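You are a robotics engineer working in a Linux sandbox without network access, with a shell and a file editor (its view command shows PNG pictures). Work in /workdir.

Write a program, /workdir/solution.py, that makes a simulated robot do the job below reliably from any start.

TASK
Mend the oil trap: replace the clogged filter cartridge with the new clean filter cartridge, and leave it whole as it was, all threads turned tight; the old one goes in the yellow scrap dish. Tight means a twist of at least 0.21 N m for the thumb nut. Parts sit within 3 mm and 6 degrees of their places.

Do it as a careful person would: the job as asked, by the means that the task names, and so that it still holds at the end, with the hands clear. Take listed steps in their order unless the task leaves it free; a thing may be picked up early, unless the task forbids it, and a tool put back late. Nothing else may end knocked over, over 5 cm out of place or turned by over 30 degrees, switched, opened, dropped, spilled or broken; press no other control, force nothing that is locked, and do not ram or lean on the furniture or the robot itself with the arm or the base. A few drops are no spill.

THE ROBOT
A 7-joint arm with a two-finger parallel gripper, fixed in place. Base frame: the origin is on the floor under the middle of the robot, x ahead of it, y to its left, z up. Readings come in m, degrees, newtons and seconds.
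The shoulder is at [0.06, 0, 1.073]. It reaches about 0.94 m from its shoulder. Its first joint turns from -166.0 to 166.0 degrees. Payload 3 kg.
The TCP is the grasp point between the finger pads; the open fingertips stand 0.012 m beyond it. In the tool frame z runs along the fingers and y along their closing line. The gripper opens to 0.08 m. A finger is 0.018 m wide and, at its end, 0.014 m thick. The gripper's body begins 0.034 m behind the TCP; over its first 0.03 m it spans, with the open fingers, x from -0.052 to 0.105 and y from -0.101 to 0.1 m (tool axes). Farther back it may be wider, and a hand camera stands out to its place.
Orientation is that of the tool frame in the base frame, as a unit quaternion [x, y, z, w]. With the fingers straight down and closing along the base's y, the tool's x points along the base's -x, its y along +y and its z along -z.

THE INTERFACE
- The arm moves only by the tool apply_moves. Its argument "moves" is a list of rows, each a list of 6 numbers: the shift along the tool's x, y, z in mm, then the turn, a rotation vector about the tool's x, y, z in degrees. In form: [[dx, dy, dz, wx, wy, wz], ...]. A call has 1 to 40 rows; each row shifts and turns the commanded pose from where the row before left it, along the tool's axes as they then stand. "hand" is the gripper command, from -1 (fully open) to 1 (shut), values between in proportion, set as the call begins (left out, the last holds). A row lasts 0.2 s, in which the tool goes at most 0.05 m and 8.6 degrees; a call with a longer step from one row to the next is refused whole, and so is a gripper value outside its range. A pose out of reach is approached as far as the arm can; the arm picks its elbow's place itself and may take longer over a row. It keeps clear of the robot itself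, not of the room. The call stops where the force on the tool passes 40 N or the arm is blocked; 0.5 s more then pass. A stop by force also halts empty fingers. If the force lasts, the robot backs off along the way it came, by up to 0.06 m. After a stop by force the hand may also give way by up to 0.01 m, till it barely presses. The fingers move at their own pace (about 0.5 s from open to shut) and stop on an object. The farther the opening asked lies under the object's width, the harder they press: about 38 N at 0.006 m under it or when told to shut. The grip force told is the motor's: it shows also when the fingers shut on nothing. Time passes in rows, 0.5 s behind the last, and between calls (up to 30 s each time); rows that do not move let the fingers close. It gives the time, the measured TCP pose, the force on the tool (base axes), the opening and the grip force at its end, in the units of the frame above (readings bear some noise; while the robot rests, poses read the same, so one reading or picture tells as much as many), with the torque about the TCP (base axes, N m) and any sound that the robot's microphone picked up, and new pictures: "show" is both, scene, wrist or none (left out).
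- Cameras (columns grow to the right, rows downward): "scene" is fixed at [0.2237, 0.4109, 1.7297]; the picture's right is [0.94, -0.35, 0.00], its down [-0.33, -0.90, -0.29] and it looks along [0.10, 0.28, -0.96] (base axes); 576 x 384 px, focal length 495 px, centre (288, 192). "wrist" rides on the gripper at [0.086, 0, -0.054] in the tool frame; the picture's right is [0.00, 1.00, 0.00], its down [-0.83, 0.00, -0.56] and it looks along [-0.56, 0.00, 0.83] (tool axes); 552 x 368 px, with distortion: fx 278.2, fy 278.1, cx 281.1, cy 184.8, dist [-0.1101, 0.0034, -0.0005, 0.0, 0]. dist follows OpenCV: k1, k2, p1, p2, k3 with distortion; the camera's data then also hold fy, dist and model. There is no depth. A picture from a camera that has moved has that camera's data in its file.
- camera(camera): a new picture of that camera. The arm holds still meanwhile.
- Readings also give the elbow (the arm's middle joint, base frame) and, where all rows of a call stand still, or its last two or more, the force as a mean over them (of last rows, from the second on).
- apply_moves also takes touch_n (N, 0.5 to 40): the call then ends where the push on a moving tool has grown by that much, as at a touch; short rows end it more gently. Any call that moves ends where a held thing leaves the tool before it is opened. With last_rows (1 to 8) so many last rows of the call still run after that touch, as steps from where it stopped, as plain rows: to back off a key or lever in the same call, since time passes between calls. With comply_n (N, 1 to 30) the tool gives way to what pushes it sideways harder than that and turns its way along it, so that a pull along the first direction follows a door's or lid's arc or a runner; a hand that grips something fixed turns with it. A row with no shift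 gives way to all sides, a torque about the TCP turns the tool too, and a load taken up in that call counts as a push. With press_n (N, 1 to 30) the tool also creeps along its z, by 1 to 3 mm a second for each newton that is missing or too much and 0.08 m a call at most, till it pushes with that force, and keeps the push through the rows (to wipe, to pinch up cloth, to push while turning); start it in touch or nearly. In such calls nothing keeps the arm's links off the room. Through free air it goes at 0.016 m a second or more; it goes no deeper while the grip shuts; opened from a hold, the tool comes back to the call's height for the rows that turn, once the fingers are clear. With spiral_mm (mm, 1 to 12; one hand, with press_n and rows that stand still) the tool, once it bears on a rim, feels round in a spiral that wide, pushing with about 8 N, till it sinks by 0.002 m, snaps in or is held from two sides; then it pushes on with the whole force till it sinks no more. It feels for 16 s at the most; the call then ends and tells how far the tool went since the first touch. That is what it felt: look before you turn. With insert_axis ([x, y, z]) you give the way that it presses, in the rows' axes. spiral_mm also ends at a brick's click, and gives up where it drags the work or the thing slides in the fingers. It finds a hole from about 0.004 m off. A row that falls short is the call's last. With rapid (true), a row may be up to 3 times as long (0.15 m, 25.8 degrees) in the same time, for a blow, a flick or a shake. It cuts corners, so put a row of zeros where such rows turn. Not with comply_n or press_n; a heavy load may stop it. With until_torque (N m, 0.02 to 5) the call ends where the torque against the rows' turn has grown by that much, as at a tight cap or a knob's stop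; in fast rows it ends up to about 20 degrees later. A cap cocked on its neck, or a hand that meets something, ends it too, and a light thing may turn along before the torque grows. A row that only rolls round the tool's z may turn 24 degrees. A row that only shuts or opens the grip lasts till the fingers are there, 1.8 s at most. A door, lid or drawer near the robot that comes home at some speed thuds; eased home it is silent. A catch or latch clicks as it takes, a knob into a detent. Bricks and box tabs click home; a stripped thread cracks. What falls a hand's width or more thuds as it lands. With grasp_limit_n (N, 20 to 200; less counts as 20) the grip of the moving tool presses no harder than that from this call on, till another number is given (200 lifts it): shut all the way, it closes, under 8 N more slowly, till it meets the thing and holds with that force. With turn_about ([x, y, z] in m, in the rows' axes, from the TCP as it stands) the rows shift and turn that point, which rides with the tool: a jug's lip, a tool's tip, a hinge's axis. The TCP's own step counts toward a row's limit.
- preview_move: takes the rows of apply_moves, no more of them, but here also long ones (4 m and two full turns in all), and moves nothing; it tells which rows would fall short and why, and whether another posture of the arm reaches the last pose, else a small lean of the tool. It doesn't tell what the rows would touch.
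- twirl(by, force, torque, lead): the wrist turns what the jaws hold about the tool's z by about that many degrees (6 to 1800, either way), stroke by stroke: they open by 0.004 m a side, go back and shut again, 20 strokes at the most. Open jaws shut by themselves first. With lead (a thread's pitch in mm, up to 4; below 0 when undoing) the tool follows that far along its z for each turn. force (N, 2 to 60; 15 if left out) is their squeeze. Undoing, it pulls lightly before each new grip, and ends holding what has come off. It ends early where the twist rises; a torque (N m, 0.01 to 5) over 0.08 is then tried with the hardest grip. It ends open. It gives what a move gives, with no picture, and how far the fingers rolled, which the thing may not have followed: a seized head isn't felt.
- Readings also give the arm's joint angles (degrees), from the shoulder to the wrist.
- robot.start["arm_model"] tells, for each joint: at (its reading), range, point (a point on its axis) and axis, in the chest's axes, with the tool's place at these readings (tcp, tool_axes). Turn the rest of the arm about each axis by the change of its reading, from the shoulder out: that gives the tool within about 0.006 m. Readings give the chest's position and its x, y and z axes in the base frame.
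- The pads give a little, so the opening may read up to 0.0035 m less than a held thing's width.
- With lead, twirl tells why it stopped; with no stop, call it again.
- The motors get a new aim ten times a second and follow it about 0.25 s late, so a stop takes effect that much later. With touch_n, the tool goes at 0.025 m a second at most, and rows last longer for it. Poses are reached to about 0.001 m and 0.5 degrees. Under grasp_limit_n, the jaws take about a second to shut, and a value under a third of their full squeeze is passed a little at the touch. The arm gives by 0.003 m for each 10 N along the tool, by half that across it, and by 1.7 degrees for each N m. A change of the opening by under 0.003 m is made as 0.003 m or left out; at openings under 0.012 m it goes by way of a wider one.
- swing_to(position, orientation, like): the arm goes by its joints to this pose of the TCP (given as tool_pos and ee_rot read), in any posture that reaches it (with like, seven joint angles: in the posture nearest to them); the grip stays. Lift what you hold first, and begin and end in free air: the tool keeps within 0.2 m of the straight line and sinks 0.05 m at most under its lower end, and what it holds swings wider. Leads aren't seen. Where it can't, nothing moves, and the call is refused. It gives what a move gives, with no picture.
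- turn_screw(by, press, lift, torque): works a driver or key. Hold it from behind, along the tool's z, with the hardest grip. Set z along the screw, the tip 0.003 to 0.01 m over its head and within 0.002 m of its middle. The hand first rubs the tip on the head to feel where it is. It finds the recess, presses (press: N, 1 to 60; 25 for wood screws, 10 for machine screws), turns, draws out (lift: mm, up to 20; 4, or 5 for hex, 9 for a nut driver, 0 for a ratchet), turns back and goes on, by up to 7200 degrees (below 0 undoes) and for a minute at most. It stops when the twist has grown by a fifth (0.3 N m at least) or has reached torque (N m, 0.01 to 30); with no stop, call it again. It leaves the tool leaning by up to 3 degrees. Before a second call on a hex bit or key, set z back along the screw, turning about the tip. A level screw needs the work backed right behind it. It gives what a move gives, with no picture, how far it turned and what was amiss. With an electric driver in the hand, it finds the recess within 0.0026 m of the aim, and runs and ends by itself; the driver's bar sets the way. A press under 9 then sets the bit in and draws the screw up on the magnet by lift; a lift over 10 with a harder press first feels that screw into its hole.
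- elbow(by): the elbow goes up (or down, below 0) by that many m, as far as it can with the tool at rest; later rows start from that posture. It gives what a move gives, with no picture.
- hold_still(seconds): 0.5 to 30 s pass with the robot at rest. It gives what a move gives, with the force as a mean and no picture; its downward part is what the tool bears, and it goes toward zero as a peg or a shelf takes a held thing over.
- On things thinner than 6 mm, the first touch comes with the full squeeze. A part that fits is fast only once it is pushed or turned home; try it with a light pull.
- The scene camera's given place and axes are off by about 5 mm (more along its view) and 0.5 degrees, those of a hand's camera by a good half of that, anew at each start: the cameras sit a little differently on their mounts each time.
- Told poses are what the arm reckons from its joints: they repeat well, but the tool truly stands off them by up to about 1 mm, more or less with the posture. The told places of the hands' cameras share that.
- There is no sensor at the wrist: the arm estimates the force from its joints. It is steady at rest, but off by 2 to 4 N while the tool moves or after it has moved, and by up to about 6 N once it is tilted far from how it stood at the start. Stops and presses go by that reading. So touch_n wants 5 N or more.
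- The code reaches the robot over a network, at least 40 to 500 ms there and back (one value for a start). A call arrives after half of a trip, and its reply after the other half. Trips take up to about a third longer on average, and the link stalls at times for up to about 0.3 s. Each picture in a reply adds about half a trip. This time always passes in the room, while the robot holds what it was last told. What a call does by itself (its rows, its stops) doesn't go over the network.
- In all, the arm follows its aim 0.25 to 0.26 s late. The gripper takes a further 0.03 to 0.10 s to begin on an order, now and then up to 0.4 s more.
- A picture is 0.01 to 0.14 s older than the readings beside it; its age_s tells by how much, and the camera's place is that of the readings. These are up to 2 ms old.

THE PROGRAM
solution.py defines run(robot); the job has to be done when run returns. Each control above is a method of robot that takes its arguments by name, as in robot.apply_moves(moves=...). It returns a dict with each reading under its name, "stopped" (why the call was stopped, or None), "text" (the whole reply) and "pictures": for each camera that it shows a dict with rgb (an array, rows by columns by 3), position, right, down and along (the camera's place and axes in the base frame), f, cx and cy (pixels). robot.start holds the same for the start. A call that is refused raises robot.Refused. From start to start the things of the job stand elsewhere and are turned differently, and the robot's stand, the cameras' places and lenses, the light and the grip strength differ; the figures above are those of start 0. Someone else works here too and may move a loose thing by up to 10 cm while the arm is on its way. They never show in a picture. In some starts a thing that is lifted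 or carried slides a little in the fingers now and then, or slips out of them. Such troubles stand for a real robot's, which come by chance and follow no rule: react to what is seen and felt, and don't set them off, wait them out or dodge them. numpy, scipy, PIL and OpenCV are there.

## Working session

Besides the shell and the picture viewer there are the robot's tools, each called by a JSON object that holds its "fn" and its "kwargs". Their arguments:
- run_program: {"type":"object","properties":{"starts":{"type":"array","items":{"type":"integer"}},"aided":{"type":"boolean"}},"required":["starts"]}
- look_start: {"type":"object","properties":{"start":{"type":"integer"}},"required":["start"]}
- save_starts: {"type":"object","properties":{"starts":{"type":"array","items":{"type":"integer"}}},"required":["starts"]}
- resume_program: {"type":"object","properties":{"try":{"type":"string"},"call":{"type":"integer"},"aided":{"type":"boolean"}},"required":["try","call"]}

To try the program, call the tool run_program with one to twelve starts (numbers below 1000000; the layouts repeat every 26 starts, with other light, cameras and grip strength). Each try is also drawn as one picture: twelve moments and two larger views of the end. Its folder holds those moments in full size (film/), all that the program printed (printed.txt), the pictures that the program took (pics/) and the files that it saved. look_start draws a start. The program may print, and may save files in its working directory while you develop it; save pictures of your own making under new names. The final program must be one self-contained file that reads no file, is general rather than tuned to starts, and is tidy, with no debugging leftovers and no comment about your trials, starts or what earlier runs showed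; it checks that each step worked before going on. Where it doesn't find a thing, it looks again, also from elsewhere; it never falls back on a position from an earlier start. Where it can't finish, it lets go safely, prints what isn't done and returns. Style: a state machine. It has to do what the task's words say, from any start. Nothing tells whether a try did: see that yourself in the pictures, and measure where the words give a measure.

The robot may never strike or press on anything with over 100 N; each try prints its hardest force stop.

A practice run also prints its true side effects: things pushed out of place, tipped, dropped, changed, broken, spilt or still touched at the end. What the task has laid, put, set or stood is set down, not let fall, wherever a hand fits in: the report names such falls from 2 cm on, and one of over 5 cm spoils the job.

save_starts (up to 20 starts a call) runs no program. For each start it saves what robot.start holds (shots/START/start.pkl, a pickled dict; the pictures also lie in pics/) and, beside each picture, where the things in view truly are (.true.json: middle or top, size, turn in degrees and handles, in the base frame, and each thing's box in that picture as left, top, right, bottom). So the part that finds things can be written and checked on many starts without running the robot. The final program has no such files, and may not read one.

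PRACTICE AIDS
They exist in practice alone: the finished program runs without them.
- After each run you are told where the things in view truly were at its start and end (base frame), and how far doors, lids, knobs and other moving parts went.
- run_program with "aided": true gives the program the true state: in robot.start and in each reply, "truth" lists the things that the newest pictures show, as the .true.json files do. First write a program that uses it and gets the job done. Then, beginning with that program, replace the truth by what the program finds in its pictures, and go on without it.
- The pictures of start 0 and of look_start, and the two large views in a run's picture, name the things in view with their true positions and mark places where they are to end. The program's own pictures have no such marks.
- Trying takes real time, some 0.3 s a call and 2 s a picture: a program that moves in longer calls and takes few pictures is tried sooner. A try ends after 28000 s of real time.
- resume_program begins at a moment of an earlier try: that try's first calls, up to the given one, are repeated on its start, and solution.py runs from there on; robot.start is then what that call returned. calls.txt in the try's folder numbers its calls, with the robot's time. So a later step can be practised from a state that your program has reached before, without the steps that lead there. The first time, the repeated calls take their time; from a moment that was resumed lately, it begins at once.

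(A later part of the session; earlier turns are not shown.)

```bash
cd /workdir && cat src/h_hand.py
```

```text
# -------------------------------------------------------------- the handling

CLEAR_HEIGHT = BOARD_TOP + 0.14  # what travels above this passes over everything on the board
CLOSE_HEIGHT, LOOKOUT_HEIGHT = BOARD_TOP + 0.15, BOARD_TOP + 0.27  # of the fingertips, for a close or a wide look
LOOKOUT_ROLLS = (0, 110, -80)
GUARD_FORCE, TOUCH_FORCE, RUBBING_FORCE, DRAGGING_FORCE = 11, 7, 10, 7
SPIRAL_RADIUS = 0.004
GLASS_SLIDE = 0.02  # by which glass may have slid down in the fingers unseen
WIDTH_TOLERANCE, REST_TOLERANCE, HOME_TOLERANCE = 0.005, 0.005, 0.0025


class Handling:
    """Picks things up, sets them down and seats them; it looks before each of these and checks after it."""

    def __init__(self, robot):
        self.arm, self.bench = Arm(robot), Bench()
        self.eyes = Eyes(robot, self.arm, self.bench)
        self.missing = None  # the thing that the last search has not found

    @property
    def held(self):
        return next((thing for thing in self.bench.things if thing.holder is self.arm), None)

    def grasps(self, thing):
        return abs(self.arm.width - thing.width_for(self.arm.pose)) < WIDTH_TOLERANCE

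    def release(self, thing):
        self.arm.fingers(thing.opening_for(self.arm.pose))

    def check_hold(self):
        if self.held and not self.grasps(self.held):
            raise Trouble(f"the {self.held.name} has slipped out of the fingers")

    def hover(self, tool, height=CLEAR_HEIGHT):
        """The pose, raised where needed so that the hand and what it holds are above a height."""
        lowest = underside(hand_shape(FULL_OPENING), tool)
        if self.held:
            lowest = min(lowest, underside(self.held.shape, tool @ self.held.local))
        return raised(tool, max(0.0, height - lowest))

    def travel(self, goal):
        """Goes straight up until all is clear, and then to a pose that is just as clear."""
        clear = self.hover(self.arm.aim)
        self.arm.go(*[clear] * (not close_by(clear, self.arm.aim)), goal)
        self.check_hold()

    def withdraw(self, height=CLEAR_HEIGHT):
        """Goes straight up with care, from wherever the hand has come to be."""
        self.arm.aim = self.arm.pose
        self.arm.feel(self.hover(self.arm.aim, height), 2 * GUARD_FORCE)

    def straighten(self, aside=0):
        """Brings the arm into its plain posture, well above the things, pointing at the board or aside of it."""
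        self.withdraw(LOOKOUT_HEIGHT)
        if close_by(self.hover(self.arm.pose, LOOKOUT_HEIGHT), self.arm.pose, 0.03):
            toward = self.arm if self.bench.board.pose is None else self.bench.board
            self.arm.straighten(azimuth(toward.pose[:3, 3]) + aside)

    def descend(self, goal):
        """Moves over a pose, and comes down to it with care; the last stretch runs along the fingers' pads."""
        path = [goal]
        if abs(goal[2, 1]) > 0.1:
            path.insert(0, frame(0.025 * (UP - goal[2, 1] * goal[:3, 1])) @ goal)
        self.arm.go(raised(path[0], self.arm.aim[2, 3] - path[0][2, 3]))
        touched = any(self.arm.feel(pose, GUARD_FORCE) for pose in path)
        self.check_hold()
        if touched and self.arm.cramped and lean(goal) < 170:
            self.bench.barred.append(goal)
        if touched:
            raise Trouble("something is in the way of the hand")

    def lookout(self, point, roll, height=LOOKOUT_HEIGHT):
        """A high pose of the tool from which the hand's camera sees all round a point."""
        axes = tool_axes(azimuth(point) + roll)
        return drawn_in(self.hover(frame(point + (height - BOARD_TOP - 0.09) / 2 * axes[:, 0], axes), height))

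    def look_down(self, thing, point, roll):
        self.travel(self.lookout(point, roll))
        return self.eyes.spot(self.eyes.view(), thing, point, 0.15)

    def look_round(self, thing, point, reach, height):
        looks = []
        for roll in LOOKOUT_ROLLS:
            self.travel(self.lookout(point, roll, height))
            view = self.eyes.view()
            looks.append((view, self.eyes.blockers(view, thing)))
        return self.eyes.spot_tumbled(looks, thing, point, reach)

    def look_closely(self, thing):
        """Whether a tumbled thing plainly shows near where it is thought to be; if not, that is left as it was."""
        last = thing.pose
        if self.look_round(thing, thing.middle, 0.05, CLOSE_HEIGHT) < PLAIN_TO_SEE:
            thing.put(last)
        return thing.pose is not last

    def sight(self, thing, point, roll):
        """Whether a thing shows round a point. A doubtful sighting counts once another look bears it out."""
        if thing.tumbled:
            return self.look_round(thing, point, 0.16, LOOKOUT_HEIGHT) and self.look_closely(thing)
        support = self.look_down(thing, point, roll)
        if not support or support >= SURE and not thing.shape.glass:
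            return bool(support)
        for other_roll in (other for other in LOOKOUT_ROLLS if other != roll):
            seen = thing.middle
            if not self.look_down(thing, seen, other_roll):
                break
            if length(thing.middle - seen) < 0.01:
                return True
        return False

    def seek(self, thing):
        """Looks for a thing from above, first where it was and then all over the board and round it."""
        last, self.missing = thing.pose, None
        views = [(carry(self.bench.board.pose, (x, y, 0)), 0) for x in (0, 0.25, -0.25) for y in (-0.11, 0.08)]
        if last is not None:
            views += [(thing.middle, roll) for roll in LOOKOUT_ROLLS[:1 if thing.tumbled else 3]]
            views.sort(key=lambda view: length(view[0] - thing.middle))
        for point, roll in views:
            if self.sight(thing, point, roll):
                return
            thing.put(last)
        self.missing = thing
        raise Trouble(f"the {thing.name} is not to be found")

    def look_again(self, thing):
        """Sees where a thing is that the hand has just moved."""
        if not (self.look_closely(thing) if thing.tumbled else self.eyes.spot(self.eyes.view(), thing)):
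            self.seek(thing)

    def reach_round(self, thing, grips):
        """Brings the open fingers round a thing, with the first of the grips; follows it if it has been moved."""
        sighted = thing.holder or thing
        for attempt in range(4):
            grip, pose = next(iter(grips()), None), thing.pose
            if grip is None:
                raise Trouble(f"the hand cannot get at the {thing.name}")
            self.arm.fingers(thing.opening_for(grip))
            self.travel(drawn_in(self.hover(grip)))
            if not self.eyes.spot(self.eyes.view(), sighted):
                self.seek(sighted)
            elif close_by(thing.follow(grip, pose), grip):
                grip, pose = thing.follow(grip, pose), thing.pose
                self.descend(grip)
                if thing.holder is None and thing is not self.bench.trap and not thing.shape.glass:
                    support, seen = self.eyes.match(self.eyes.view(), thing)
                    if support >= SURE:
                        thing.put(seen)
                    elif support < FOUND and attempt == 0:
                        continue
                if close_by(thing.follow(grip, pose), grip, 0.005):
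                    return
        raise Trouble(f"the {thing.name} does not stay where it is seen")

    def clasp(self, thing):
        """Shuts the fingers on a thing, which that brings between their middles."""
        self.arm.fingers(0, thing.squeeze)
        if not self.grasps(thing):
            thing.misses += [thing.middle] * (self.arm.width < WIDTH_TOLERANCE)
            self.release(thing)
            raise Trouble(f"the fingers have missed the {thing.name}")
        thing.misses = []
        thing.put(thing.pose, self.arm)
        thing.local[1, 3] -= carry(thing.local, thing.shape.middle)[1]
        if not thing.awry:
            thing.fallen_at = None

    def pick(self, thing, grips=None):
        """Takes a thing up, unless it is in the hand already; a part is drawn off the trap with care."""
        if self.held is thing:
            return
        mounted = thing.holder is self.bench.trap
        self.reach_round(thing, grips or (lambda: self.bench.grips(thing)))
        self.clasp(thing)
        if mounted and self.arm.feel(raised(self.arm.aim, 0.03), GUARD_FORCE + 2):
            raise Trouble(f"the {thing.name} does not come off")

    def line_up(self, thing, goals, target=None):
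        """Carries a held thing over the first of the goals that it can be brought to, and sees it and the target
        in one picture. Gives the goal and the tool's pose for it."""
        for _ in range(4):
            ways = ((goal, tool) for goal in goals()
                    for tool in self.bench.holds(thing, thing.local, goal, roll_of(self.arm.pose))[:1])
            goal, tool = next(ways, (None, None))
            if goal is None:
                raise Trouble(f"the {thing.name} cannot be brought to its place as it is held")
            self.travel(drawn_in(self.hover(tool)))
            goal = self.aim_anew(thing, goal, target)
            if goal is None:
                self.seek(target)
            elif close_by(self.bench.hold_like(thing, goal, tool), tool):
                return goal, self.bench.hold_like(thing, goal, tool)
        raise Trouble(f"the {thing.name} cannot be lined up with its place")

    def aim_anew(self, thing, goal, target):
        """Sees how a thing is held, and gives the goal as the target now stands; None if that does not show."""
        view = self.eyes.view()
        self.eyes.see_held(view, thing)
        if target is None:
            return goal
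        local = inverse(target.pose) @ goal
        return target.pose @ local if self.eyes.spot(view, target) else None

    def lower(self, thing, goal, tool):
        """Lowers a held thing until it touches, or clearly below the goal; gives how far above the goal it is."""
        self.arm.go(raised(tool, self.arm.aim[2, 3] - tool[2, 3]))
        self.arm.feel(raised(tool, -0.009), TOUCH_FORCE, slow=0.017)
        self.check_hold()
        return (thing.pose - goal)[2, 3]

    def let_go(self, thing, pose, holder=None):
        """Opens the fingers, rises, and sees that the thing has stayed behind."""
        in_hand, thing.outlined = thing.local, False
        self.release(thing)
        thing.put(pose, holder)
        self.travel(self.hover(self.arm.aim))
        if thing.tumbled:
            return self.look_again(thing)
        view = self.eyes.view()
        if holder is None and self.eyes.spot(view, thing) \
                or holder and self.eyes.spot(view, holder) and self.eyes.see_seated(view, thing):
            return
        self.arm.fingers(0, thing.squeeze)
        if self.grasps(thing):
            thing.holder, thing.local = self.arm, in_hand
            raise Trouble(f"the {thing.name} has stuck to a finger")
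        self.release(thing)
        self.seek(holder or thing)
        if holder and not self.eyes.see_seated(self.eyes.view(), thing):
            self.trace(thing)
            raise Trouble(f"the {thing.name} has not stayed in its place")

    def set_down(self, thing, goals, target=None):
        """Sets a held thing down at the first of the goals that it can be brought to."""
        goal, tool = self.line_up(thing, goals, target)
        if not -REST_TOLERANCE < self.lower(thing, goal, tool) < REST_TOLERANCE + GLASS_SLIDE * thing.shape.glass:
            self.bench.blocked.append((thing.shape, goal))
            raise Trouble(f"the {thing.name} does not come to rest at its place")
        self.let_go(thing, goal)

    def park(self, thing):
        self.set_down(thing, lambda: self.bench.parking(thing))

    def carry_trap(self, place):
        """Carries the whole trap by its bar straight to a place, just above the board."""
        arm, trap = self.arm, self.bench.trap
        self.pick(trap, lambda: (grip for grip in self.bench.grips(trap)
                                 if in_reach(place @ inverse(trap.pose) @ grip)))
        tool = place @ inverse(trap.pose) @ arm.pose
        arm.send(arm.rows_through([raised(arm.aim, 0.013), raised(tool, 0.013)], 0.008))
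        self.check_hold()
        arm.send(rows_between(arm.aim, raised(arm.aim, -0.013), 0.002))
        self.let_go(trap, upright(*trap.pose[:2, 3], place[2, 3], bearing(trap.pose[:3, 0])))

    def drag(self, thing):
        """Draws a thing that the fingers cannot get round into the open, pressing on it with one of their tips."""
        arm, start, way = self.arm, thing.pose, self.bench.way_out(thing)
        if way is None:
            raise Trouble(f"the hand cannot get at the {thing.name}")
        touch, place = way
        arm.fingers(FULL_OPENING)
        self.travel(drawn_in(self.hover(touch)))
        if self.eyes.spot(self.eyes.view(), thing) and close_by(thing.pose, start, 0.004, np.inf):
            touch = frame((thing.pose - start)[:3, 3]) @ touch
            self.descend(raised(touch, 0.008))
            if arm.feel(raised(touch, -0.005), TOUCH_FORCE, slow=0.013):
                arm.send(rows_between(arm.aim, frame((place - start)[:3, 3]) @ arm.aim, 0.004),
                         press_n=DRAGGING_FORCE, insert_axis=(-touch[2, :3]).tolist())
                thing.put(place)
            self.withdraw()
        self.look_again(thing)

    def tip_over(self, thing):
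        """Lays the bar flat that stands on its edge, with a finger against its top."""
        arm, start = self.arm, thing.pose
        first, last, place = self.bench.push_over(thing)
        arm.fingers(PUSH_OPENING)
        self.travel(drawn_in(self.hover(first)))
        if self.eyes.spot(self.eyes.view(), thing) and close_by(thing.pose, start, 0.004, 5):
            self.descend(first)
            arm.feel(last, TOUCH_FORCE, slow=PUSH_STROKE)
            thing.put(place)
            thing.fallen_at = start
            self.withdraw()
        self.look_again(thing)

    def shift(self, thing):
        """Moves a thing to a better place; a lying one is set right there if the grip allows it."""
        bench, loose = self.bench, thing.holder is None
        if bench.push_over(thing):
            return self.tip_over(thing)
        if loose and next(bench.grips(thing), None) is None:
            return self.drag(thing)
        self.pick(thing, lambda: bench.righting_grips(thing) or bench.grips(thing))
        if loose and (way := bench.way_in(thing, self.arm.aim)):
            self.arm.go(*way)
            self.check_hold()
        self.park(thing)

    def fetch(self, thing, goals):
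        """Takes a thing with a grip that can bring it to one of the goals, if need be by way of free places."""
        def serves(held):
            balanced = thing.shape.round or abs(inverse(held)[0, 3]) < 0.02
            return balanced and any(self.bench.holds(thing, held, goal) for goal in goals())

        def grips():
            return (grip for grip in self.bench.grips(thing) if not thing.awry and serves(inverse(grip) @ thing.pose))

        for _ in range(5):
            if not thing.fallen and serves(thing.local) if self.held is thing else next(grips(), None) is not None:
                break
            self.shift(thing)
        self.pick(thing, grips)

    def trace(self, thing):
        """Finds a thing that has slipped out of the fingers: back on the trap, or lying about."""
        trap, last = self.bench.trap, thing.pose
        thing.put(upright(*thing.middle[:2], BOARD_TOP, bearing(last[:3, 0])))
        thing.fallen_at = None if thing is trap else thing.pose
        self.release(thing)
        self.travel(self.hover(self.arm.aim))
        if thing.seat is not None and length((trap.pose @ thing.seat - last)[:2, 3]) < 0.03:
            view = self.eyes.view()
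            if self.eyes.spot(view, trap) and self.eyes.see_fallen_in(view, thing):
                return
        self.seek(thing)

    def put_down_here(self, thing):
        """Lowers what the hand holds until something bears it, and lets go of it there."""
        depth = underside(thing.shape, thing.pose) - BOARD_TOP + 0.02
        if not self.arm.feel(raised(self.arm.aim, -depth), TOUCH_FORCE, slow=0.03):
            raise Trouble(f"nothing bears the {thing.name}")
        thing.put(thing.pose)
        self.release(thing)

    def rub_home(self, part, goal):
        """Presses a part that has met a rim, and rubs it round in a widening spiral; tells whether it sank home."""
        start, angles = self.arm.aim, np.arange(0, 1441, 36)
        home = min(goal[2, 3] + HOME_TOLERANCE, part.pose[2, 3] - 0.002)
        path = [frame(SPIRAL_RADIUS * angle / angles[-1] * turn("z", angle)[:, 0]) @ start for angle in angles]
        rows = [row_between(*pair) for pair in zip(path, path[1:])]
        for first in range(0, len(rows), 4):
            self.arm.send(rows[first:first + 4], press_n=RUBBING_FORCE, insert_axis=(-start[2, :3]).tolist())
            self.check_hold()
            if part.pose[2, 3] < home:
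                self.arm.send([STILL] * 2, press_n=RUBBING_FORCE / 2, insert_axis=(-start[2, :3]).tolist())
                return True
        return False

    def seat(self, part, entry, rest=0.0, push=0):
        """Puts a part on the trap. Above its seat, it first meets the trap at entry and comes to lie at rest."""
        trap = self.bench.trap

        def goals():
            return [raised(trap.pose @ part.seat, rest)]

        if part.holder is trap and not part.fallen:
            return
        self.fetch(part, goals)
        goal, tool = self.line_up(part, goals, trap)
        self.descend(raised(tool, entry - rest + (GLASS_SLIDE if part.shape.glass else 0.01)))
        goal = self.aim_anew(part, goal, trap)
        if goal is None or not close_by(self.bench.hold_like(part, goal, tool), tool):
            raise Trouble(f"the {part.name} is no longer over its seat")
        height = self.lower(part, goal, self.bench.hold_like(part, goal, tool))
        if height < -REST_TOLERANCE or height > HOME_TOLERANCE and not self.rub_home(part, goal):
            self.withdraw()
            part.fallen_at = part.pose
            self.park(part)
            raise Trouble(f"the {part.name} has not gone home, and is to be gripped afresh")
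        if push:
            self.arm.feel(raised(self.arm.aim, -0.012), push - TOUCH_FORCE, slow=0.012)
        self.let_go(part, goal, trap)
```

```bash
cd /workdir && cat src/j_job.py
```

```text
# ------------------------------------------------------------------- the job

STUD_REACH = 0.797  # the upright hand can turn a nut up to this far from the shoulder
ATTEMPTS = 8  # at each step


class State(Enum):
    SURVEY = "find the things"
    CALIBRATE = "measure the trap"
    READY_CARTRIDGE = "stand the clean cartridge within reach"
    BRING_TRAP_NEAR = "bring the trap within reach"
    UNDO_NUTS = "take off the thumb nuts"
    LIFT_BAR = "take off the clamp bar"
    LIFT_BOWL = "take off the bowl"
    SCRAP_CLOGGED = "put the clogged cartridge in the scrap dish"
    FIT_CLEAN = "fit the clean cartridge"
    GATHER = "gather the fallen parts"
    FIT_BOWL = "fit the bowl"
    FIT_BAR = "fit the clamp bar"
    FIT_NUTS = "screw on the thumb nuts"
    TIGHTEN = "tighten the thumb nuts"
    PUT_TRAP_BACK = "put the trap back"
    INSPECT = "check the work"
    RECOVER = "recover"
    GIVE_UP = "give up"
    DONE = "done"


STEPS = list(State)[:list(State).index(State.RECOVER)]


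class Job:
    """The state machine. Each state has a method of its name, which gives the next state."""

    def __init__(self, robot):
        self.robot, self.handling = robot, Handling(robot)
        self.arm, self.bench, self.eyes = self.handling.arm, self.handling.bench, self.handling.eyes
        self.threads = Threads(self.handling)
        self.state = self.step = State.SURVEY
        self.failures = dict.fromkeys(STEPS, 0)
        self.trap_in_scene = self.trap_home = None

    def advance(self):
        if self.state in STEPS:
            self.step = self.state
        try:
            self.state = getattr(self, self.state.name.lower())()
        except (Trouble, self.robot.Refused) as trouble:
            print(f"Trying to {self.step.value}: {trouble}.")
            self.failures[self.step] += 1
            self.state = State.RECOVER if self.failures[self.step] < ATTEMPTS else State.GIVE_UP

    def survey(self):
        bench, eyes = self.bench, self.eyes
        self.arm.note(self.robot.hold_still(seconds=0.5))
        self.arm.aim = self.arm.pose
        for aside in (0, -40, 40):
            if aside:
                self.handling.straighten(aside)
            view = eyes.view("scene")
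            if bench.board.pose is not None or eyes.find_board(view):
                for thing in (bench.trap, bench.dish, bench.clean):
                    if thing.pose is None:
                        eyes.spot(view, thing, bench.board.middle, 0.4)
            if all(thing.pose is not None for thing in bench.things):
                break
        if bench.board.pose is None:
            raise Trouble("the board is not to be found")
        self.trap_in_scene = bench.trap.pose
        return State.CALIBRATE

    def calibrate(self):
        trap, looks = self.bench.trap, []
        self.arm.fingers(FULL_OPENING)
        self.handling.straighten()
        if trap.pose is None:
            self.handling.seek(trap)
        for roll in (-60, 60, 175):
            self.handling.travel(drawn_in(frame((*trap.middle[:2], BOARD_TOP + 0.172),
                                                tool_axes(azimuth(trap.middle) + roll))))
            view = self.eyes.view()
            if not self.eyes.spot(view, trap):
                self.handling.seek(trap)
                raise Trouble("the trap is not where it was")
            looks.append((view, trap.pose))
        if not self.eyes.calibrate(looks):
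            raise Trouble("the views of the trap do not agree")
        if self.trap_in_scene is not None and close_by(trap.pose, self.trap_in_scene, 0.025):
            self.eyes.align_scene((trap.pose - self.trap_in_scene)[:3, 3] * (1, 1, 0))
        self.trap_in_scene = None
        for thing in (self.bench.dish, self.bench.clean):
            if thing.pose is None:
                self.handling.seek(thing)
        return State.READY_CARTRIDGE

    def ready_cartridge(self):
        handling, clean = self.handling, self.bench.clean
        if handling.held is None and not clean.fallen and not self.bench.handy(clean):
            handling.travel(handling.lookout(clean.middle, 0, CLOSE_HEIGHT))
            handling.look_again(clean)
        for _ in range(4):
            if handling.held is None and self.bench.handy(clean):
                return State.BRING_TRAP_NEAR
            handling.shift(clean)
        raise Trouble("the clean cartridge does not come to stand")

    def bring_trap_near(self):
        bench = self.bench
        if self.trap_home is None:
            self.trap_home = bench.trap.pose
        if bench.stud_reach(bench.trap.pose) > STUD_REACH:
            self.handling.carry_trap(bench.trap_place())
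        if bench.stud_reach(bench.trap.pose) > STUD_REACH:
            raise Trouble("a thumb nut is still out of reach")
        return State.UNDO_NUTS

    def undo_nuts(self):
        for nut in self.bench.nuts:
            if nut.holder is self.bench.trap:
                self.threads.undo(nut)
            self.lay_aside(nut)
        return State.LIFT_BAR

    def lay_aside(self, part):
        """Parks a part. One that has fallen is set right, as far as the hand can get at it for now."""
        bench = self.bench
        for _ in range(5):
            if part.holder is None and (not part.fallen or bench.handy(part) or not bench.can_get_at(part)):
                break
            self.handling.shift(part)

    def lift_bar(self):
        self.lay_aside(self.bench.bar)
        return State.LIFT_BOWL

    def lift_bowl(self):
        self.lay_aside(self.bench.bowl)
        return State.SCRAP_CLOGGED

    def scrapped(self):
        bench = self.bench
        return bench.clogged.holder is None and bench.inside(bench.dish, bench.clogged.middle) > 0.015

    def scrap_clogged(self):
        """A cartridge that has merely fallen into the dish is taken up again and set down in its middle."""
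        bench = self.bench
        if not self.scrapped() or bench.clogged.fallen and next(bench.grips(bench.clogged), None) is not None:
            self.handling.fetch(bench.clogged, bench.dish_places)
            self.handling.set_down(bench.clogged, bench.dish_places, bench.dish)
        if not self.scrapped():
            raise Trouble("the clogged cartridge is not in the dish")
        return State.FIT_CLEAN

    def fit_clean(self):
        self.handling.seat(self.bench.clean, entry=0.018, push=20)
        return State.GATHER

    def gather(self):
        """While the trap is open, the hand has the most room round it."""
        bench = self.bench
        for part in sorted((bench.bowl, bench.bar, *bench.nuts), key=lambda part: part.holder is None):
            self.lay_aside(part)
        return State.FIT_BOWL

    def fit_bowl(self):
        self.handling.seat(self.bench.bowl, entry=BLOCK_TOP - RECESS_FLOOR)
        return State.FIT_BAR

    def fit_bar(self):
        self.handling.seat(self.bench.bar, entry=STUD_TOP - BAR_SEAT)
        return State.FIT_NUTS

    def fit_nuts(self):
        for nut in self.bench.nuts[::-1]:
            self.handling.seat(nut, entry=STUD_TOP - NUT_SEAT, rest=THREAD_LENGTH)
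            if height_of(nut) > 0.0005:
                self.threads.run_down(nut, 0.00025)
        return State.TIGHTEN

    def tighten(self):
        for nut in self.bench.nuts:
            self.threads.tighten(nut)
        for nut in self.bench.nuts:
            self.threads.nip_up(nut)
        return State.PUT_TRAP_BACK

    def put_trap_back(self):
        trap = self.bench.trap
        if not close_by(trap.pose, self.trap_home, 0.01, 6) and self.bench.way_is_free(trap, self.trap_home):
            self.handling.carry_trap(self.trap_home)
        return State.INSPECT

    def inspect(self):
        bench, handling = self.bench, self.handling
        for thing in (bench.dish, bench.clogged):
            handling.seek(thing)
        if not self.scrapped():
            self.step = State.SCRAP_CLOGGED
            raise Trouble("the clogged cartridge is no longer in the dish")
        handling.seek(bench.trap)
        view = self.eyes.view()
        for part in (bench.bar, *bench.nuts):
            if not self.eyes.see_seated(view, part):
                raise Trouble(f"the {part.name} does not show in its place")
        print("The oil trap is mended, and the clogged cartridge is in the scrap dish.")
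        return State.DONE

    def recover(self):
        """Takes stock after a mishap, and goes back to the step that it came in."""
        handling, held = self.handling, self.handling.held
        self.arm.aim = self.arm.pose
        if held and not handling.grasps(held):
            handling.trace(held)
        elif held is self.bench.trap:
            handling.put_down_here(held)
        elif self.bowl_meets_cartridge():
            held.local = held.shape.flipped(held.local)
        if self.arm.cramped:
            handling.straighten()
        handling.withdraw()
        if handling.missing:
            handling.seek(handling.missing)
        return self.step

    def bowl_meets_cartridge(self):
        """Whether the held bowl bears on top of the fitted cartridge, as it does only with its closed end."""
        bowl, clean = self.bench.bowl, self.bench.clean
        return self.handling.held is bowl and clean.holder is self.bench.trap \
            and close_by(bowl.pose, raised(clean.pose, CLEAN.height + 0.004), 0.01, np.inf)

    def give_up(self):
        """Sets down what the hand holds, draws the hand back, and tells what is left to do."""
        handling, held = self.handling, self.handling.held
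        self.arm.aim = self.arm.pose
        for set_down in [handling.shift] * 2 * (held is not self.bench.trap) + [handling.put_down_here]:
            with suppress(Trouble, self.robot.Refused):
                if handling.held and handling.grasps(held):
                    set_down(held)
        with suppress(self.robot.Refused):
            if not (handling.held and handling.grasps(held)):
                self.arm.fingers(max(self.arm.width, FULL_OPENING / 2))
            handling.withdraw(LOOKOUT_HEIGHT)
        print("Not done:", "; ".join(step.value for step in STEPS[STEPS.index(self.step):]) + ".")
        return State.DONE


def run(robot):
    job = Job(robot)
    while job.state is not State.DONE:
        job.advance()
```

```bash
cd /workdir && cat src/f_bench.py
```

```text
# ----------------------------------------------------------------- the bench

HAND_ROOM = 0.005  # the least room that a planned pose leaves round the hand
EASY_REACH = 0.75  # a thing that topples this far from the shoulder can still be taken up
MAT_MARGIN = 0.075  # the mat under the board shows round it by this much at most
LEAFLET_FOOT = 0.19  # the leaflet stands at least this far behind the board's middle
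LYING = tilted(90)
STAND_UP_PITCH = -28.0
TOPPLE = 14.0  # a hand that is short of room leaves out this much of a quarter turn, and the thing topples the rest
TILTS = {NUT: (0, TOPPLE, 90, 90 + TOPPLE, 180), CLEAN: (0, TOPPLE, 90), BOWL: (0, 90, 180)}  # for setting down
RIM_CLEARANCE = 0.0145  # a fallen thing may be gripped by its ends this much higher, as over the dish's rim
PUSH_OPENING, PUSH_LIFT, PUSH_STROKE = 0.04, 0.008, 0.03  # with which a finger pushes the bar over
BAR_OFFSETS = (0, 0.03, -0.03, 0.05, -0.05)  # from its middle, at which the loose bar may be gripped or touched
ROLLS = np.arange(ROLL_RANGE[0] + 5, ROLL_RANGE[1], 10)  # that are tried where the hand is free to turn


def thinned(places, count):
    """At most so many of the places: the first ones, and ever fewer of the later ones."""
    return places[np.unique(np.geomspace(1, len(places) + 1, count).astype(int))[:-1] - 1]


def crosswise(held):
    """Which of the tool's x (0) and y (1) runs across the axis of a round thing that is held so."""
    return int(abs(held[1, 2]) < 0.7)


def nearest_first(places, here):
    turned = np.abs(wrap(bearing(places[:, :3, 0].T) - bearing(here[:3, 0])))
    return places[np.argsort(length((places - here)[:, :3, 3]) + 0.0007 * turned)]


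class Thing:
    """A thing of the job. It rests on the bench, sits on the trap or is in the hand."""

    def __init__(self, name, shape, width=0.0, grip_height=0.0, seat=None, squeeze=200):
        self.name, self.shape, self.width, self.grip_height = name, shape, width, grip_height
        self.seat, self.squeeze = None if seat is None else frame(seat), squeeze
        self.holder, self.local = None, None
        self.fallen_at = None  # where it has dropped out of the fingers, until they have it true again
        self.misses = []  # where it was seen, but the fingers have shut on nothing
        self.outlined = not shape.glass  # whether its edges tell where the trap is, as they do until it is taken off

    @property
    def pose(self):
        """None as long as the thing has not been seen."""
        if self.holder is None:
            return self.local
        return None if self.holder.pose is None else self.holder.pose @ self.local

    @property
    def middle(self):
        return carry(self.pose, self.shape.middle)

    @property
    def lying(self):
        return self.shape.lies(self.pose)

    @property
    def askew(self):
        return not close_by(self.pose, self.shape.levelled(self.pose), np.inf, 10 if self.shape is NUT else 5)

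    @property
    def awry(self):
        """Whether a grip on it would not be true enough to fit it."""
        return self.askew or self.shape is NUT and lean(self.pose) > 45

    @property
    def fallen(self):
        return self.fallen_at is not None

    @property
    def tumbled(self):
        """Whether it is looked for in all attitudes; glass shows too faintly for that."""
        return self.fallen and not self.shape.glass

    def is_ruled_out(self, pose):
        """Whether the fingers have shut on nothing more than once where it would be at a pose."""
        return sum(length(carry(pose, self.shape.middle) - miss) < self.shape.half_width for miss in self.misses) > 1

    def is_endwise(self, tool):
        """Whether the fingers of a tool close on its end faces."""
        return abs(tool[:3, 1] @ self.pose[:3, 2]) > 0.7

    def width_for(self, tool):
        return self.shape.height if self.is_endwise(tool) else self.width

    def opening_for(self, tool):
        return min(FULL_OPENING, self.width_for(tool) + (0.019 if self.shape.glass else 0.014))

    def follow(self, tool, pose):
        """Where a tool belongs now that was placed for the thing at another pose."""
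        if self.shape.round and not self.lying:
            return frame((self.pose - pose)[:3, 3]) @ tool
        return self.pose @ inverse(pose) @ tool

    def put(self, pose, holder=None):
        self.holder, self.local = holder, pose if holder is None else inverse(holder.pose) @ pose

    @contextmanager
    def supposed_at(self, place):
        actual = self.holder, self.local
        self.put(place)
        yield
        self.holder, self.local = actual

    def is_part_of(self, thing):
        return thing is self or thing is self.holder


class Bench:
    """What is known of the things, and the choice of grips and places that this allows."""

    def __init__(self):
        self.board = Thing("board", BOARD)
        self.dish = Thing("scrap dish", DISH)
        self.trap = Thing("oil trap", BASE, 0.026, BAR_SEAT + 0.0135)
        self.clean = Thing("clean cartridge", CLEAN, 0.038, 0.041, UP * RECESS_FLOOR, 25)
        self.clogged = Thing("clogged cartridge", CLOGGED, 0.038, 0.041, UP * RECESS_FLOOR, 25)
        self.bowl = Thing("bowl", BOWL, 0.058, 0.049, UP * RECESS_FLOOR, 25)
        self.bar = Thing("clamp bar", BAR, 0.026, 0.0135, UP * BAR_SEAT)
        self.nuts = [Thing(name, NUT, 0.028, 0.0145, (side * STUD_SPACING, 0, NUT_SEAT))
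                     for name, side in (("first thumb nut", -1), ("second thumb nut", 1))]
        for part in (self.clogged, self.bowl, self.bar, *self.nuts):
            part.holder, part.local = self.trap, part.seat
        self.things = [self.dish, self.trap, self.clean, self.clogged, self.bowl, self.bar, *self.nuts]
        self.mat_views = []
        self.blocked = []  # shapes and poses at which setting a thing down has failed
        self.barred = []  # leaning poses of the tool that the arm could not get into

    def others(self, thing):
        """The shapes and poses of all known things but this one and its parts."""
        return [(other.shape, other.pose) for other in self.things
                if not other.is_part_of(thing) and other.pose is not None]

    def whole(self, thing):
        """A thing's shape with the parts that sit on it."""
        shape = thing.shape
        for part in self.things:
            if part.holder is thing:
                shape = shape.with_part(part.shape, part.local, part.outlined)
        return shape

    def fixtures(self, thing):
        """The board's peg, and the leaflet as near as it can be with the thing in front of it."""
        foot = LEAFLET_FOOT
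        if thing.holder is None and thing.pose is not None:
            foot = max(foot, carry(inverse(self.board.pose) @ thing.pose, thing.shape.skin)[:, 1].max() + 0.006)
        return [(PEG, self.board.pose), (LEAFLET, self.board.pose @ frame((0, foot, 0)))]

    def obstacles(self, thing):
        """What a thing and the hand at it keep clear of, with the clogged cartridge's future place."""
        to_come = self.dish_places()[:1] if self.clogged.holder is self.trap and thing is not self.clogged else []
        return self.others(thing) + self.fixtures(thing) + [(CLOGGED, place) for place in to_come]

    def inside(self, thing, points):
        """How far inside a thing's footprint the points lie."""
        return -thing.shape.solids[0].beside(carry(inverse(thing.pose), points))

    def floor(self, points, thing=None):
        """The height of what a thing would stand on at these points."""
        overhang = 0.008 if thing is None else 0.6 * thing.shape.half_width
        height = BOARD_TOP - BOARD_THICKNESS * (self.inside(self.board, points) < -overhang)
        if thing not in (None, self.dish, self.trap):
            ledges = [(self.trap, BLOCK_TOP), (self.bar, BAR.height)] * thing.fallen
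            for support, top in [(self.dish, DISH_FLOOR), *ledges]:
                if support.pose is not None and support is not thing:
                    height = np.where(self.inside(support, points) > 0, support.pose[2, 3] + top, height)
        return height

    def could_be(self, thing, pose):
        """Whether a thing at a pose would touch the bench or another thing, without being sunk in any of them."""
        skin, middle = carry(pose, thing.shape.skin), carry(pose, thing.shape.middle)
        gaps = [(skin[:, 2] - self.floor(skin).min()).min(), max(0, (skin[:, 2] - self.floor(skin)).min())]
        for shape, place in self.others(thing):
            room = min(gap(thing.shape, pose, shape, place) + 0.001,
                       shape.distance(carry(inverse(place), middle)) - 0.005)
            gaps.append(max(0, room) if shape is DISH else room)
        return -0.0035 < min(gaps) < 0.005

    def bed(self, thing):
        """Takes a thing that seems nearly level for level, and one that seems nearly on the floor for on it."""
        if not thing.askew:
            pose = thing.shape.levelled(thing.pose)
            height = underside(thing.shape, pose) - self.floor(thing.middle, thing)
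            thing.put(raised(pose, -height * (abs(height) < 0.004)))

    def on_mat(self, points):
        """Whether a picture has shown the bare mat at these points."""
        return np.max([view.sample(view.project(points), view.mat) for view in self.mat_views], 0) > 0.5

    def room(self, thing, tool, opening=None):
        """The room round the open hand at a thing, and round the wrist of a leaning one, counted up to 2 cm. The
        fingertips may seem to reach a little below a held thing."""
        hand = hand_shape(opening or thing.opening_for(tool))
        skin = carry(tool, hand.skin)
        behind_tips = skin[hand.skin[:, 2] < -0.03]
        lowest = skin[:, 2].min() + 0.0025 * (thing.holder not in (None, self.trap))
        gaps = [gap(hand, tool, shape, pose) for shape, pose in [*self.obstacles(thing), (BOARD, self.board.pose)]
                if summit(shape, pose) > lowest and length((pose - tool)[:2, 3]) < shape.span + 0.16]
        if lean(tool) < 165:
            wrist = wrist_for(tool)
            gaps += [gap(WRIST, wrist, shape, pose) for shape, pose in self.others(thing)
                     if summit(shape, pose) > underside(WRIST, wrist) - 0.02]
        return min(0.02, (behind_tips[:, 2] - self.floor(behind_tips)).min(), *gaps)

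    def roomiest(self, thing, tools, roll=45, opening=None):
        """Those poses of the tool that are in reach and leave room, the best first."""
        rated = [(self.room(thing, tool, opening), tool) for tool in tools
                 if in_reach(tool) and not any(close_by(tool, barred, 0.08, 20) for barred in self.barred)]
        rated.sort(key=lambda pair: abs(roll_of(pair[1]) - roll) * 2e-5 + abs(pair[1][2, 1]) * 0.03 - pair[0])
        return [tool for room, tool in rated if room >= HAND_ROOM]

    def grip(self, thing, heading, pitch):
        """The tool's pose for gripping a thing; a lying one is taken near its top or by both ends, by the upright
        hand with the fingertips higher than the board's peg. The hand tilts with a thing that is askew."""
        shape, axes, level = thing.shape, tool_axes(heading, pitch), thing.shape.levelled(thing.pose)
        if thing.lying:
            above_axis = 0.0025 if abs(pitch) > 5 and shape.round else max(0.0025, 0.0235 - shape.half_width)
            along = shape.middle if thing.is_endwise(axes) else max(shape.height - 0.017, shape.height / 1.5) * UP
            point = carry(level, along) - above_axis * axes[:, 2]
        else:
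            height = max(thing.grip_height, 0.0015 + np.abs(axes[2]) @ (0.009, 0, FINGERTIP))
            point = carry(level, shape.middle) - shape.middle + height * UP
        return thing.pose @ inverse(level) @ frame(point, axes)

    def grips(self, thing, steepest=40):
        """The grips that a thing allows where it is, the most upright first."""
        level, shifts = thing.shape.levelled(thing.pose), [np.zeros(3)]
        if not thing.shape.round:
            headings = bearing(level[:3, 0]) + np.array([0, 180])
        elif thing.lying:
            headings = bearing(level[:3, 2]) + np.arange(0, 360, 180 if thing.shape.glass else 90)
        else:
            headings = azimuth(thing.middle) + ROLLS
        if thing is self.bar and thing.holder is None:
            shifts = np.outer(BAR_OFFSETS, thing.pose[:3, 0])
        for pitch, shift in product(range(0, (10 if thing is self.trap else steepest) + 1, 10), shifts):
            tools = [frame(shift) @ self.grip(thing, heading, way) for heading in headings for way in {pitch, -pitch}]
            higher = [raised(tool, RIM_CLEARANCE) for tool in tools
                      if thing.fallen and thing.is_endwise(tool) and thing.shape.half_width > RIM_CLEARANCE]
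            yield from (tool for tool in self.roomiest(thing, tools) or self.roomiest(thing, higher)
                        if gap(hand_shape(thing.opening_for(tool)), tool, thing.shape, thing.pose) > 0.003)

    def touches(self, thing):
        """The poses at which one fingertip of the wide open hand lies on a thing, the most upright first."""
        shape = thing.shape
        peak = thing.middle + (shape.half_width * UP if thing.lying else shape.middle)
        if thing.askew and shape.round:
            peak = max(carry(thing.pose, shape.skin), key=lambda point: point[2])
        for pitch, offset in product((0, 20, -20, 40, -40, 55), [0] if shape.round else BAR_OFFSETS):
            top, headings = peak + offset * thing.pose[:3, 0], azimuth(thing.middle) + ROLLS
            if thing.lying and shape.round:
                headings = bearing(thing.pose[:3, 2]) + np.arange(0, 360, 180 if pitch else 10)
            tips = [(-0.009 * np.sign(pitch), side * (FULL_OPENING / 2 + 0.007), FINGERTIP) for side in (-1, 1)]
            tools = [frame(top, tool_axes(heading, pitch)) @ inverse(frame(tip))
                     for heading in headings for tip in tips]
            yield from self.roomiest(thing, tools, opening=FULL_OPENING)[:12]

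    def righting_grips(self, thing):
        """The grips from which a swing of the hand stands a round thing up, or lays it down if it is on its head."""
        level = thing.shape.levelled(thing.pose)
        if not thing.shape.round or lean(level) < 45:
            return []
        if thing.lying:
            grips = [self.grip(thing, bearing(-level[:3, 2]), STAND_UP_PITCH + short) for short in (0, TOPPLE)]
            return self.roomiest(thing, grips[:1]) or self.roomiest(thing, grips[1:] * (thing is self.clean))
        pitch = STAND_UP_PITCH + 90 - TOPPLE * (thing.shape is NUT)
        return self.roomiest(thing, [self.grip(thing, heading, pitch) for heading in azimuth(thing.middle) + ROLLS])

    def push_over(self, thing):
        """Where the stroke of the open hand begins and ends that tips the bar from its edge on to its underside, and
        where the bar then lies; None where there is no room for that."""
        if thing is not self.bar or thing.holder or not thing.lying or self.propped(thing):
            return None
        shape, way = thing.shape, -thing.pose[:3, 2]
        place = upright(*thing.pose[:3, 3] + shape.half_width * (way - UP), bearing(thing.pose[:3, 0]))
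        if self.footing(shape, carry(place, shape.skin)[None])[0] > 0.02 \
                and all(gap(shape, place, *obstacle) > 0.012 for obstacle in self.obstacles(thing)):
            for grip in self.grips(thing, 0):
                stroke = [frame(PUSH_LIFT * UP + share * PUSH_STROKE * way) @ grip for share in (0, 1)]
                if len(self.roomiest(thing, stroke, opening=PUSH_OPENING)) == 2:
                    return *stroke, place
        return None

    def propped(self, thing):
        """Whether a loose thing has come to rest on something else, or leaning against it."""
        return thing.askew or underside(thing.shape, thing.pose) > self.floor(thing.middle) + DISH_FLOOR + 0.006

    def handy(self, thing):
        """Whether a thing stands where the upright hand can take it."""
        return not thing.lying and not self.propped(thing) and next(self.grips(thing, 0), None) is not None

    def holds(self, thing, held, goal, roll=45):
        """The tool's poses that bring a thing, held so, to a goal; the best first."""
        spins = [0]
        if thing.shape.round and abs(goal[2, 2]) > 0.99:
            spins = roll - roll_of(goal @ inverse(held)) + np.arange(0, 360, 10)
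        elif thing.shape.round:
            spins = np.array([0, 180]) - bearing(held[crosswise(held)])
        tools = goal @ yawed(spins) @ inverse(held)
        return self.roomiest(thing, tools, roll, thing.opening_for(thing.pose @ inverse(held)))

    def hold_like(self, thing, goal, tool):
        """The hold nearest to this pose of the tool that brings a held thing to a goal."""
        if thing.shape.round:
            axis = crosswise(thing.local)
            goal = goal @ upright(0, 0, 0, bearing(tool[:3, axis] @ goal[:3, :3]) - bearing(thing.local[axis]))
        return goal @ inverse(thing.local)

    def footing(self, shape, outlines):
        """The room that the edges of the board, or of the mat, leave round each of a shape's outlines. On the mat,
        it counts for less toward the table's edge."""
        depth = self.inside(self.board, outlines)
        surroundings = outlines + 0.012 * (outlines - outlines.mean(1, keepdims=True)) / shape.span
        surroundings[..., 2] = BOARD_TOP - BOARD_THICKNESS
        on_mat = (depth.max(1) < -0.01) & (depth.min(1) > -MAT_MARGIN) & self.on_mat(surroundings).all(1)
        return np.where(on_mat, 0.021 + 0.1 * (MAT_MARGIN + depth.min(1)), np.minimum(0.05, 3 * depth.min(1)))

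    def places(self, thing, tilt=0, taken=()):
        """Free places on the board or the mat for a thing at a tilt, the roomiest first."""
        shape = thing.shape
        points = grid(self.board.pose[:3, 3], 0.36, 0.01)
        points[:, 2] = self.floor(points)
        points = points[(radius(points) > 0.4) & (radius(points) < 0.78)]
        attitudes = yawed([0] if shape.round and tilt % 180 == 0 else range(0, 360, 15), tilted(tilt))
        places = posed(points - UP * underside(shape, attitudes[0] @ frame(-shape.middle)), attitudes)
        places = places @ frame(-shape.middle)
        skin = shape.skin[::len(shape.skin) // 24]
        room = in_batches(lambda some: self.footing(shape, carry_all(some, skin)), places)
        places, room = places[room > 0.02], room[room > 0.02]
        outline = carry_all(places, skin)
        for other, pose in [*self.obstacles(thing), *self.blocked, *taken]:
            points = carry(inverse(pose), outline)
            for solid in other.solids:
                room = np.minimum(room, (solid.distance if lean(pose) > 45 else solid.beside)(points).min(1))
        far = np.maximum(radius(places[:, :3, 3]) - 0.7, 0)
        order = np.argsort(0.01 * length((places - self.trap.pose)[:, :2, 3]) + 0.3 * far - room)
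        return places[order[room[order] > 0.012]]

    def righting_room(self, thing):
        """The room that the hand has for setting a thing right where it is, halved for a grip that falls short of
        a quarter turn. It is 0 where the thing can only be taken elsewhere, and less where not even that."""
        if self.push_over(thing):
            return np.inf
        for grip in self.righting_grips(thing):
            return self.room(thing, grip) / (2 if lean(grip) > 160 else 1)
        return -np.inf if next(self.grips(thing, 0), None) is None else 0.0

    def parking(self, thing):
        """Places for a held thing, as upright as its grip allows, that leave room for the parts still to come off
        and for the clean cartridge. At each tilt, those where the hand is short of room come last."""
        taken, tool = [], thing.holder.pose
        for part in (self.bar, self.bowl):
            if part.holder is self.trap:
                taken += [(part.shape, place) for place in self.places(part, taken=taken)[:1]]
        waiting = self.clean.holder is None and self.clean.pose is not None and self.handy(self.clean)
        for tilt, reserved in product(TILTS.get(thing.shape, (0, 90)), [taken, []] if taken else [[]]):
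            narrow = []
            for place in thinned(self.places(thing, tilt, reserved), 1500 if tilt % 180 else 150):
                for hold in self.holds(thing, thing.local, place, roll_of(tool))[:1]:
                    room = self.room(thing, hold, thing.opening_for(tool))
                    with thing.supposed_at(thing.shape.levelled(place)):
                        if waiting and not self.handy(self.clean):
                            continue
                        room = room if tilt < 45 else self.righting_room(thing)
                    if room > 2 * HAND_ROOM:
                        yield place
                    elif room >= 0:
                        narrow.append((round(room, 3), place))
            yield from (place for _, place in sorted(narrow, key=lambda pair: -pair[0]))

    def dish_places(self):
        """Places for a cartridge on the dish's floor: standing, from its middle toward the robot, or else lying."""
        inward = -turn("z", azimuth(self.dish.middle))[:, 0]
        feet = self.dish.pose[:3, 3] + DISH_FLOOR * UP + np.outer([0, 0.01, 0.02, 0.03], inward)
        lying = posed(feet[:1] + CLOGGED.half_width * UP, yawed(range(0, 360, 45), LYING)) @ frame(-CLOGGED.middle)
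        return [frame(foot) for foot in feet if self.inside(self.dish, foot) > 0.032] + [*lying]

    def stud_reach(self, pose):
        return radius(carry(pose, [nut.seat[:3, 3] for nut in self.nuts])).max()

    def way_is_free(self, thing, place, fixed=()):
        """Whether a thing can go straight to a place without coming closer to the other things or the fixed ones."""
        path = [blend(thing.pose, place, share) for share in np.linspace(0, 1, 7)]
        for other in [*self.others(thing), *fixed]:
            gaps = [gap(thing.shape, pose, *other) for pose in path]
            if gaps[-1] < 0.003 or min(gaps) < min(0.008, gaps[0], gaps[-1]) - 0.001:
                return False
        return True

    def can_slide(self, thing, place):
        """Whether a thing can slide straight to a place, staying on the board or on the mat."""
        depth, present = (self.inside(self.board, carry(pose, thing.shape.skin)).min() for pose in (place, thing.pose))
        if underside(thing.shape, place) > BOARD_TOP - BOARD_THICKNESS / 2:
            return depth > min(0, present) and self.inside(self.board, carry(place, thing.shape.middle)) > 0.01 \
                and self.way_is_free(thing, place, self.fixtures(thing))
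        return depth > -MAT_MARGIN and self.way_is_free(thing, place, [*self.fixtures(thing), (BOARD, self.board.pose)])

    def trap_place(self):
        """The nearest place for the trap at which both nuts are well in reach."""
        here, footprint = self.trap.pose, BASE.solids[0].rim(0, 0.02)[0]
        for place in nearest_first(posed(grid(here[:3, 3], 0.16, 0.01), yawed(range(-24, 25, 8), here[:3, :3])), here):
            if self.stud_reach(place) < 0.78 and self.inside(self.board, carry(place, footprint)).min() > 0.003 \
                    and all(gap(BASE, place, *obstacle) > 0.02 for obstacle in self.obstacles(self.trap)) \
                    and self.way_is_free(self.trap, place):
                return place
        raise Trouble("there is no free place for the trap within reach")

    def way_in(self, thing, tool):
        """The tool's poses that lift a held thing on a slant, in from the edge of the arm's reach as far as there is
        room. There are none for a thing that is well in reach."""
        inward, lift = -turn("z", azimuth(thing.middle))[:, 0], 1.5 * BOARD_THICKNESS
        for way, rise in product(np.arange(radius(thing.middle) - EASY_REACH, 0.025, -0.02), (0.04, 0.08, 0.12)):
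            shifts = [frame(lift * UP + share * (way * inward + rise * UP)) for share in np.linspace(0, 1, 12)]
            gaps = [self.room(thing, shift @ tool) for shift in shifts[1:]]
            gaps += [gap(thing.shape, shift @ thing.pose, *other) for shift in shifts for other in self.others(thing)]
            if min(gaps) > 2 * HAND_ROOM and in_reach(shifts[-1] @ tool):
                return shifts[0] @ tool, shifts[-1] @ tool
        return ()

    def way_out(self, thing):
        """A touch on a thing's top, and the nearest place where it is easily gripped to which that can draw it.
        A lying thing is drawn lengthways, so that it does not roll. None if there is no such way."""
        here, touches = thing.pose, [*islice(self.touches(thing), 40)]
        points = grid(here[:3, 3], 0.15, 0.012)
        if thing.lying and thing.shape.round:
            points = carry(here, np.outer(np.arange(-0.15, 0.15, 0.008), UP))
        for place in nearest_first(posed(points, [here]), here):
            if touches and self.can_slide(thing, place):
                with thing.supposed_at(place):
                    room = max((self.room(thing, grip) for grip in self.grips(thing, 40 * thing.lying)), default=0)
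                if room > (1.4 if thing.lying else 2) * HAND_ROOM:
                    shifts = [frame((place - here)[:3, 3] * share) for share in np.linspace(1, 0.1, 7)]
                    for touch in touches:
                        if all(self.roomiest(thing, [shift @ touch], opening=FULL_OPENING) for shift in shifts):
                            return touch, place
        return None

    def can_get_at(self, thing):
        return next(self.grips(thing), None) is not None or self.way_out(thing) is not None
```

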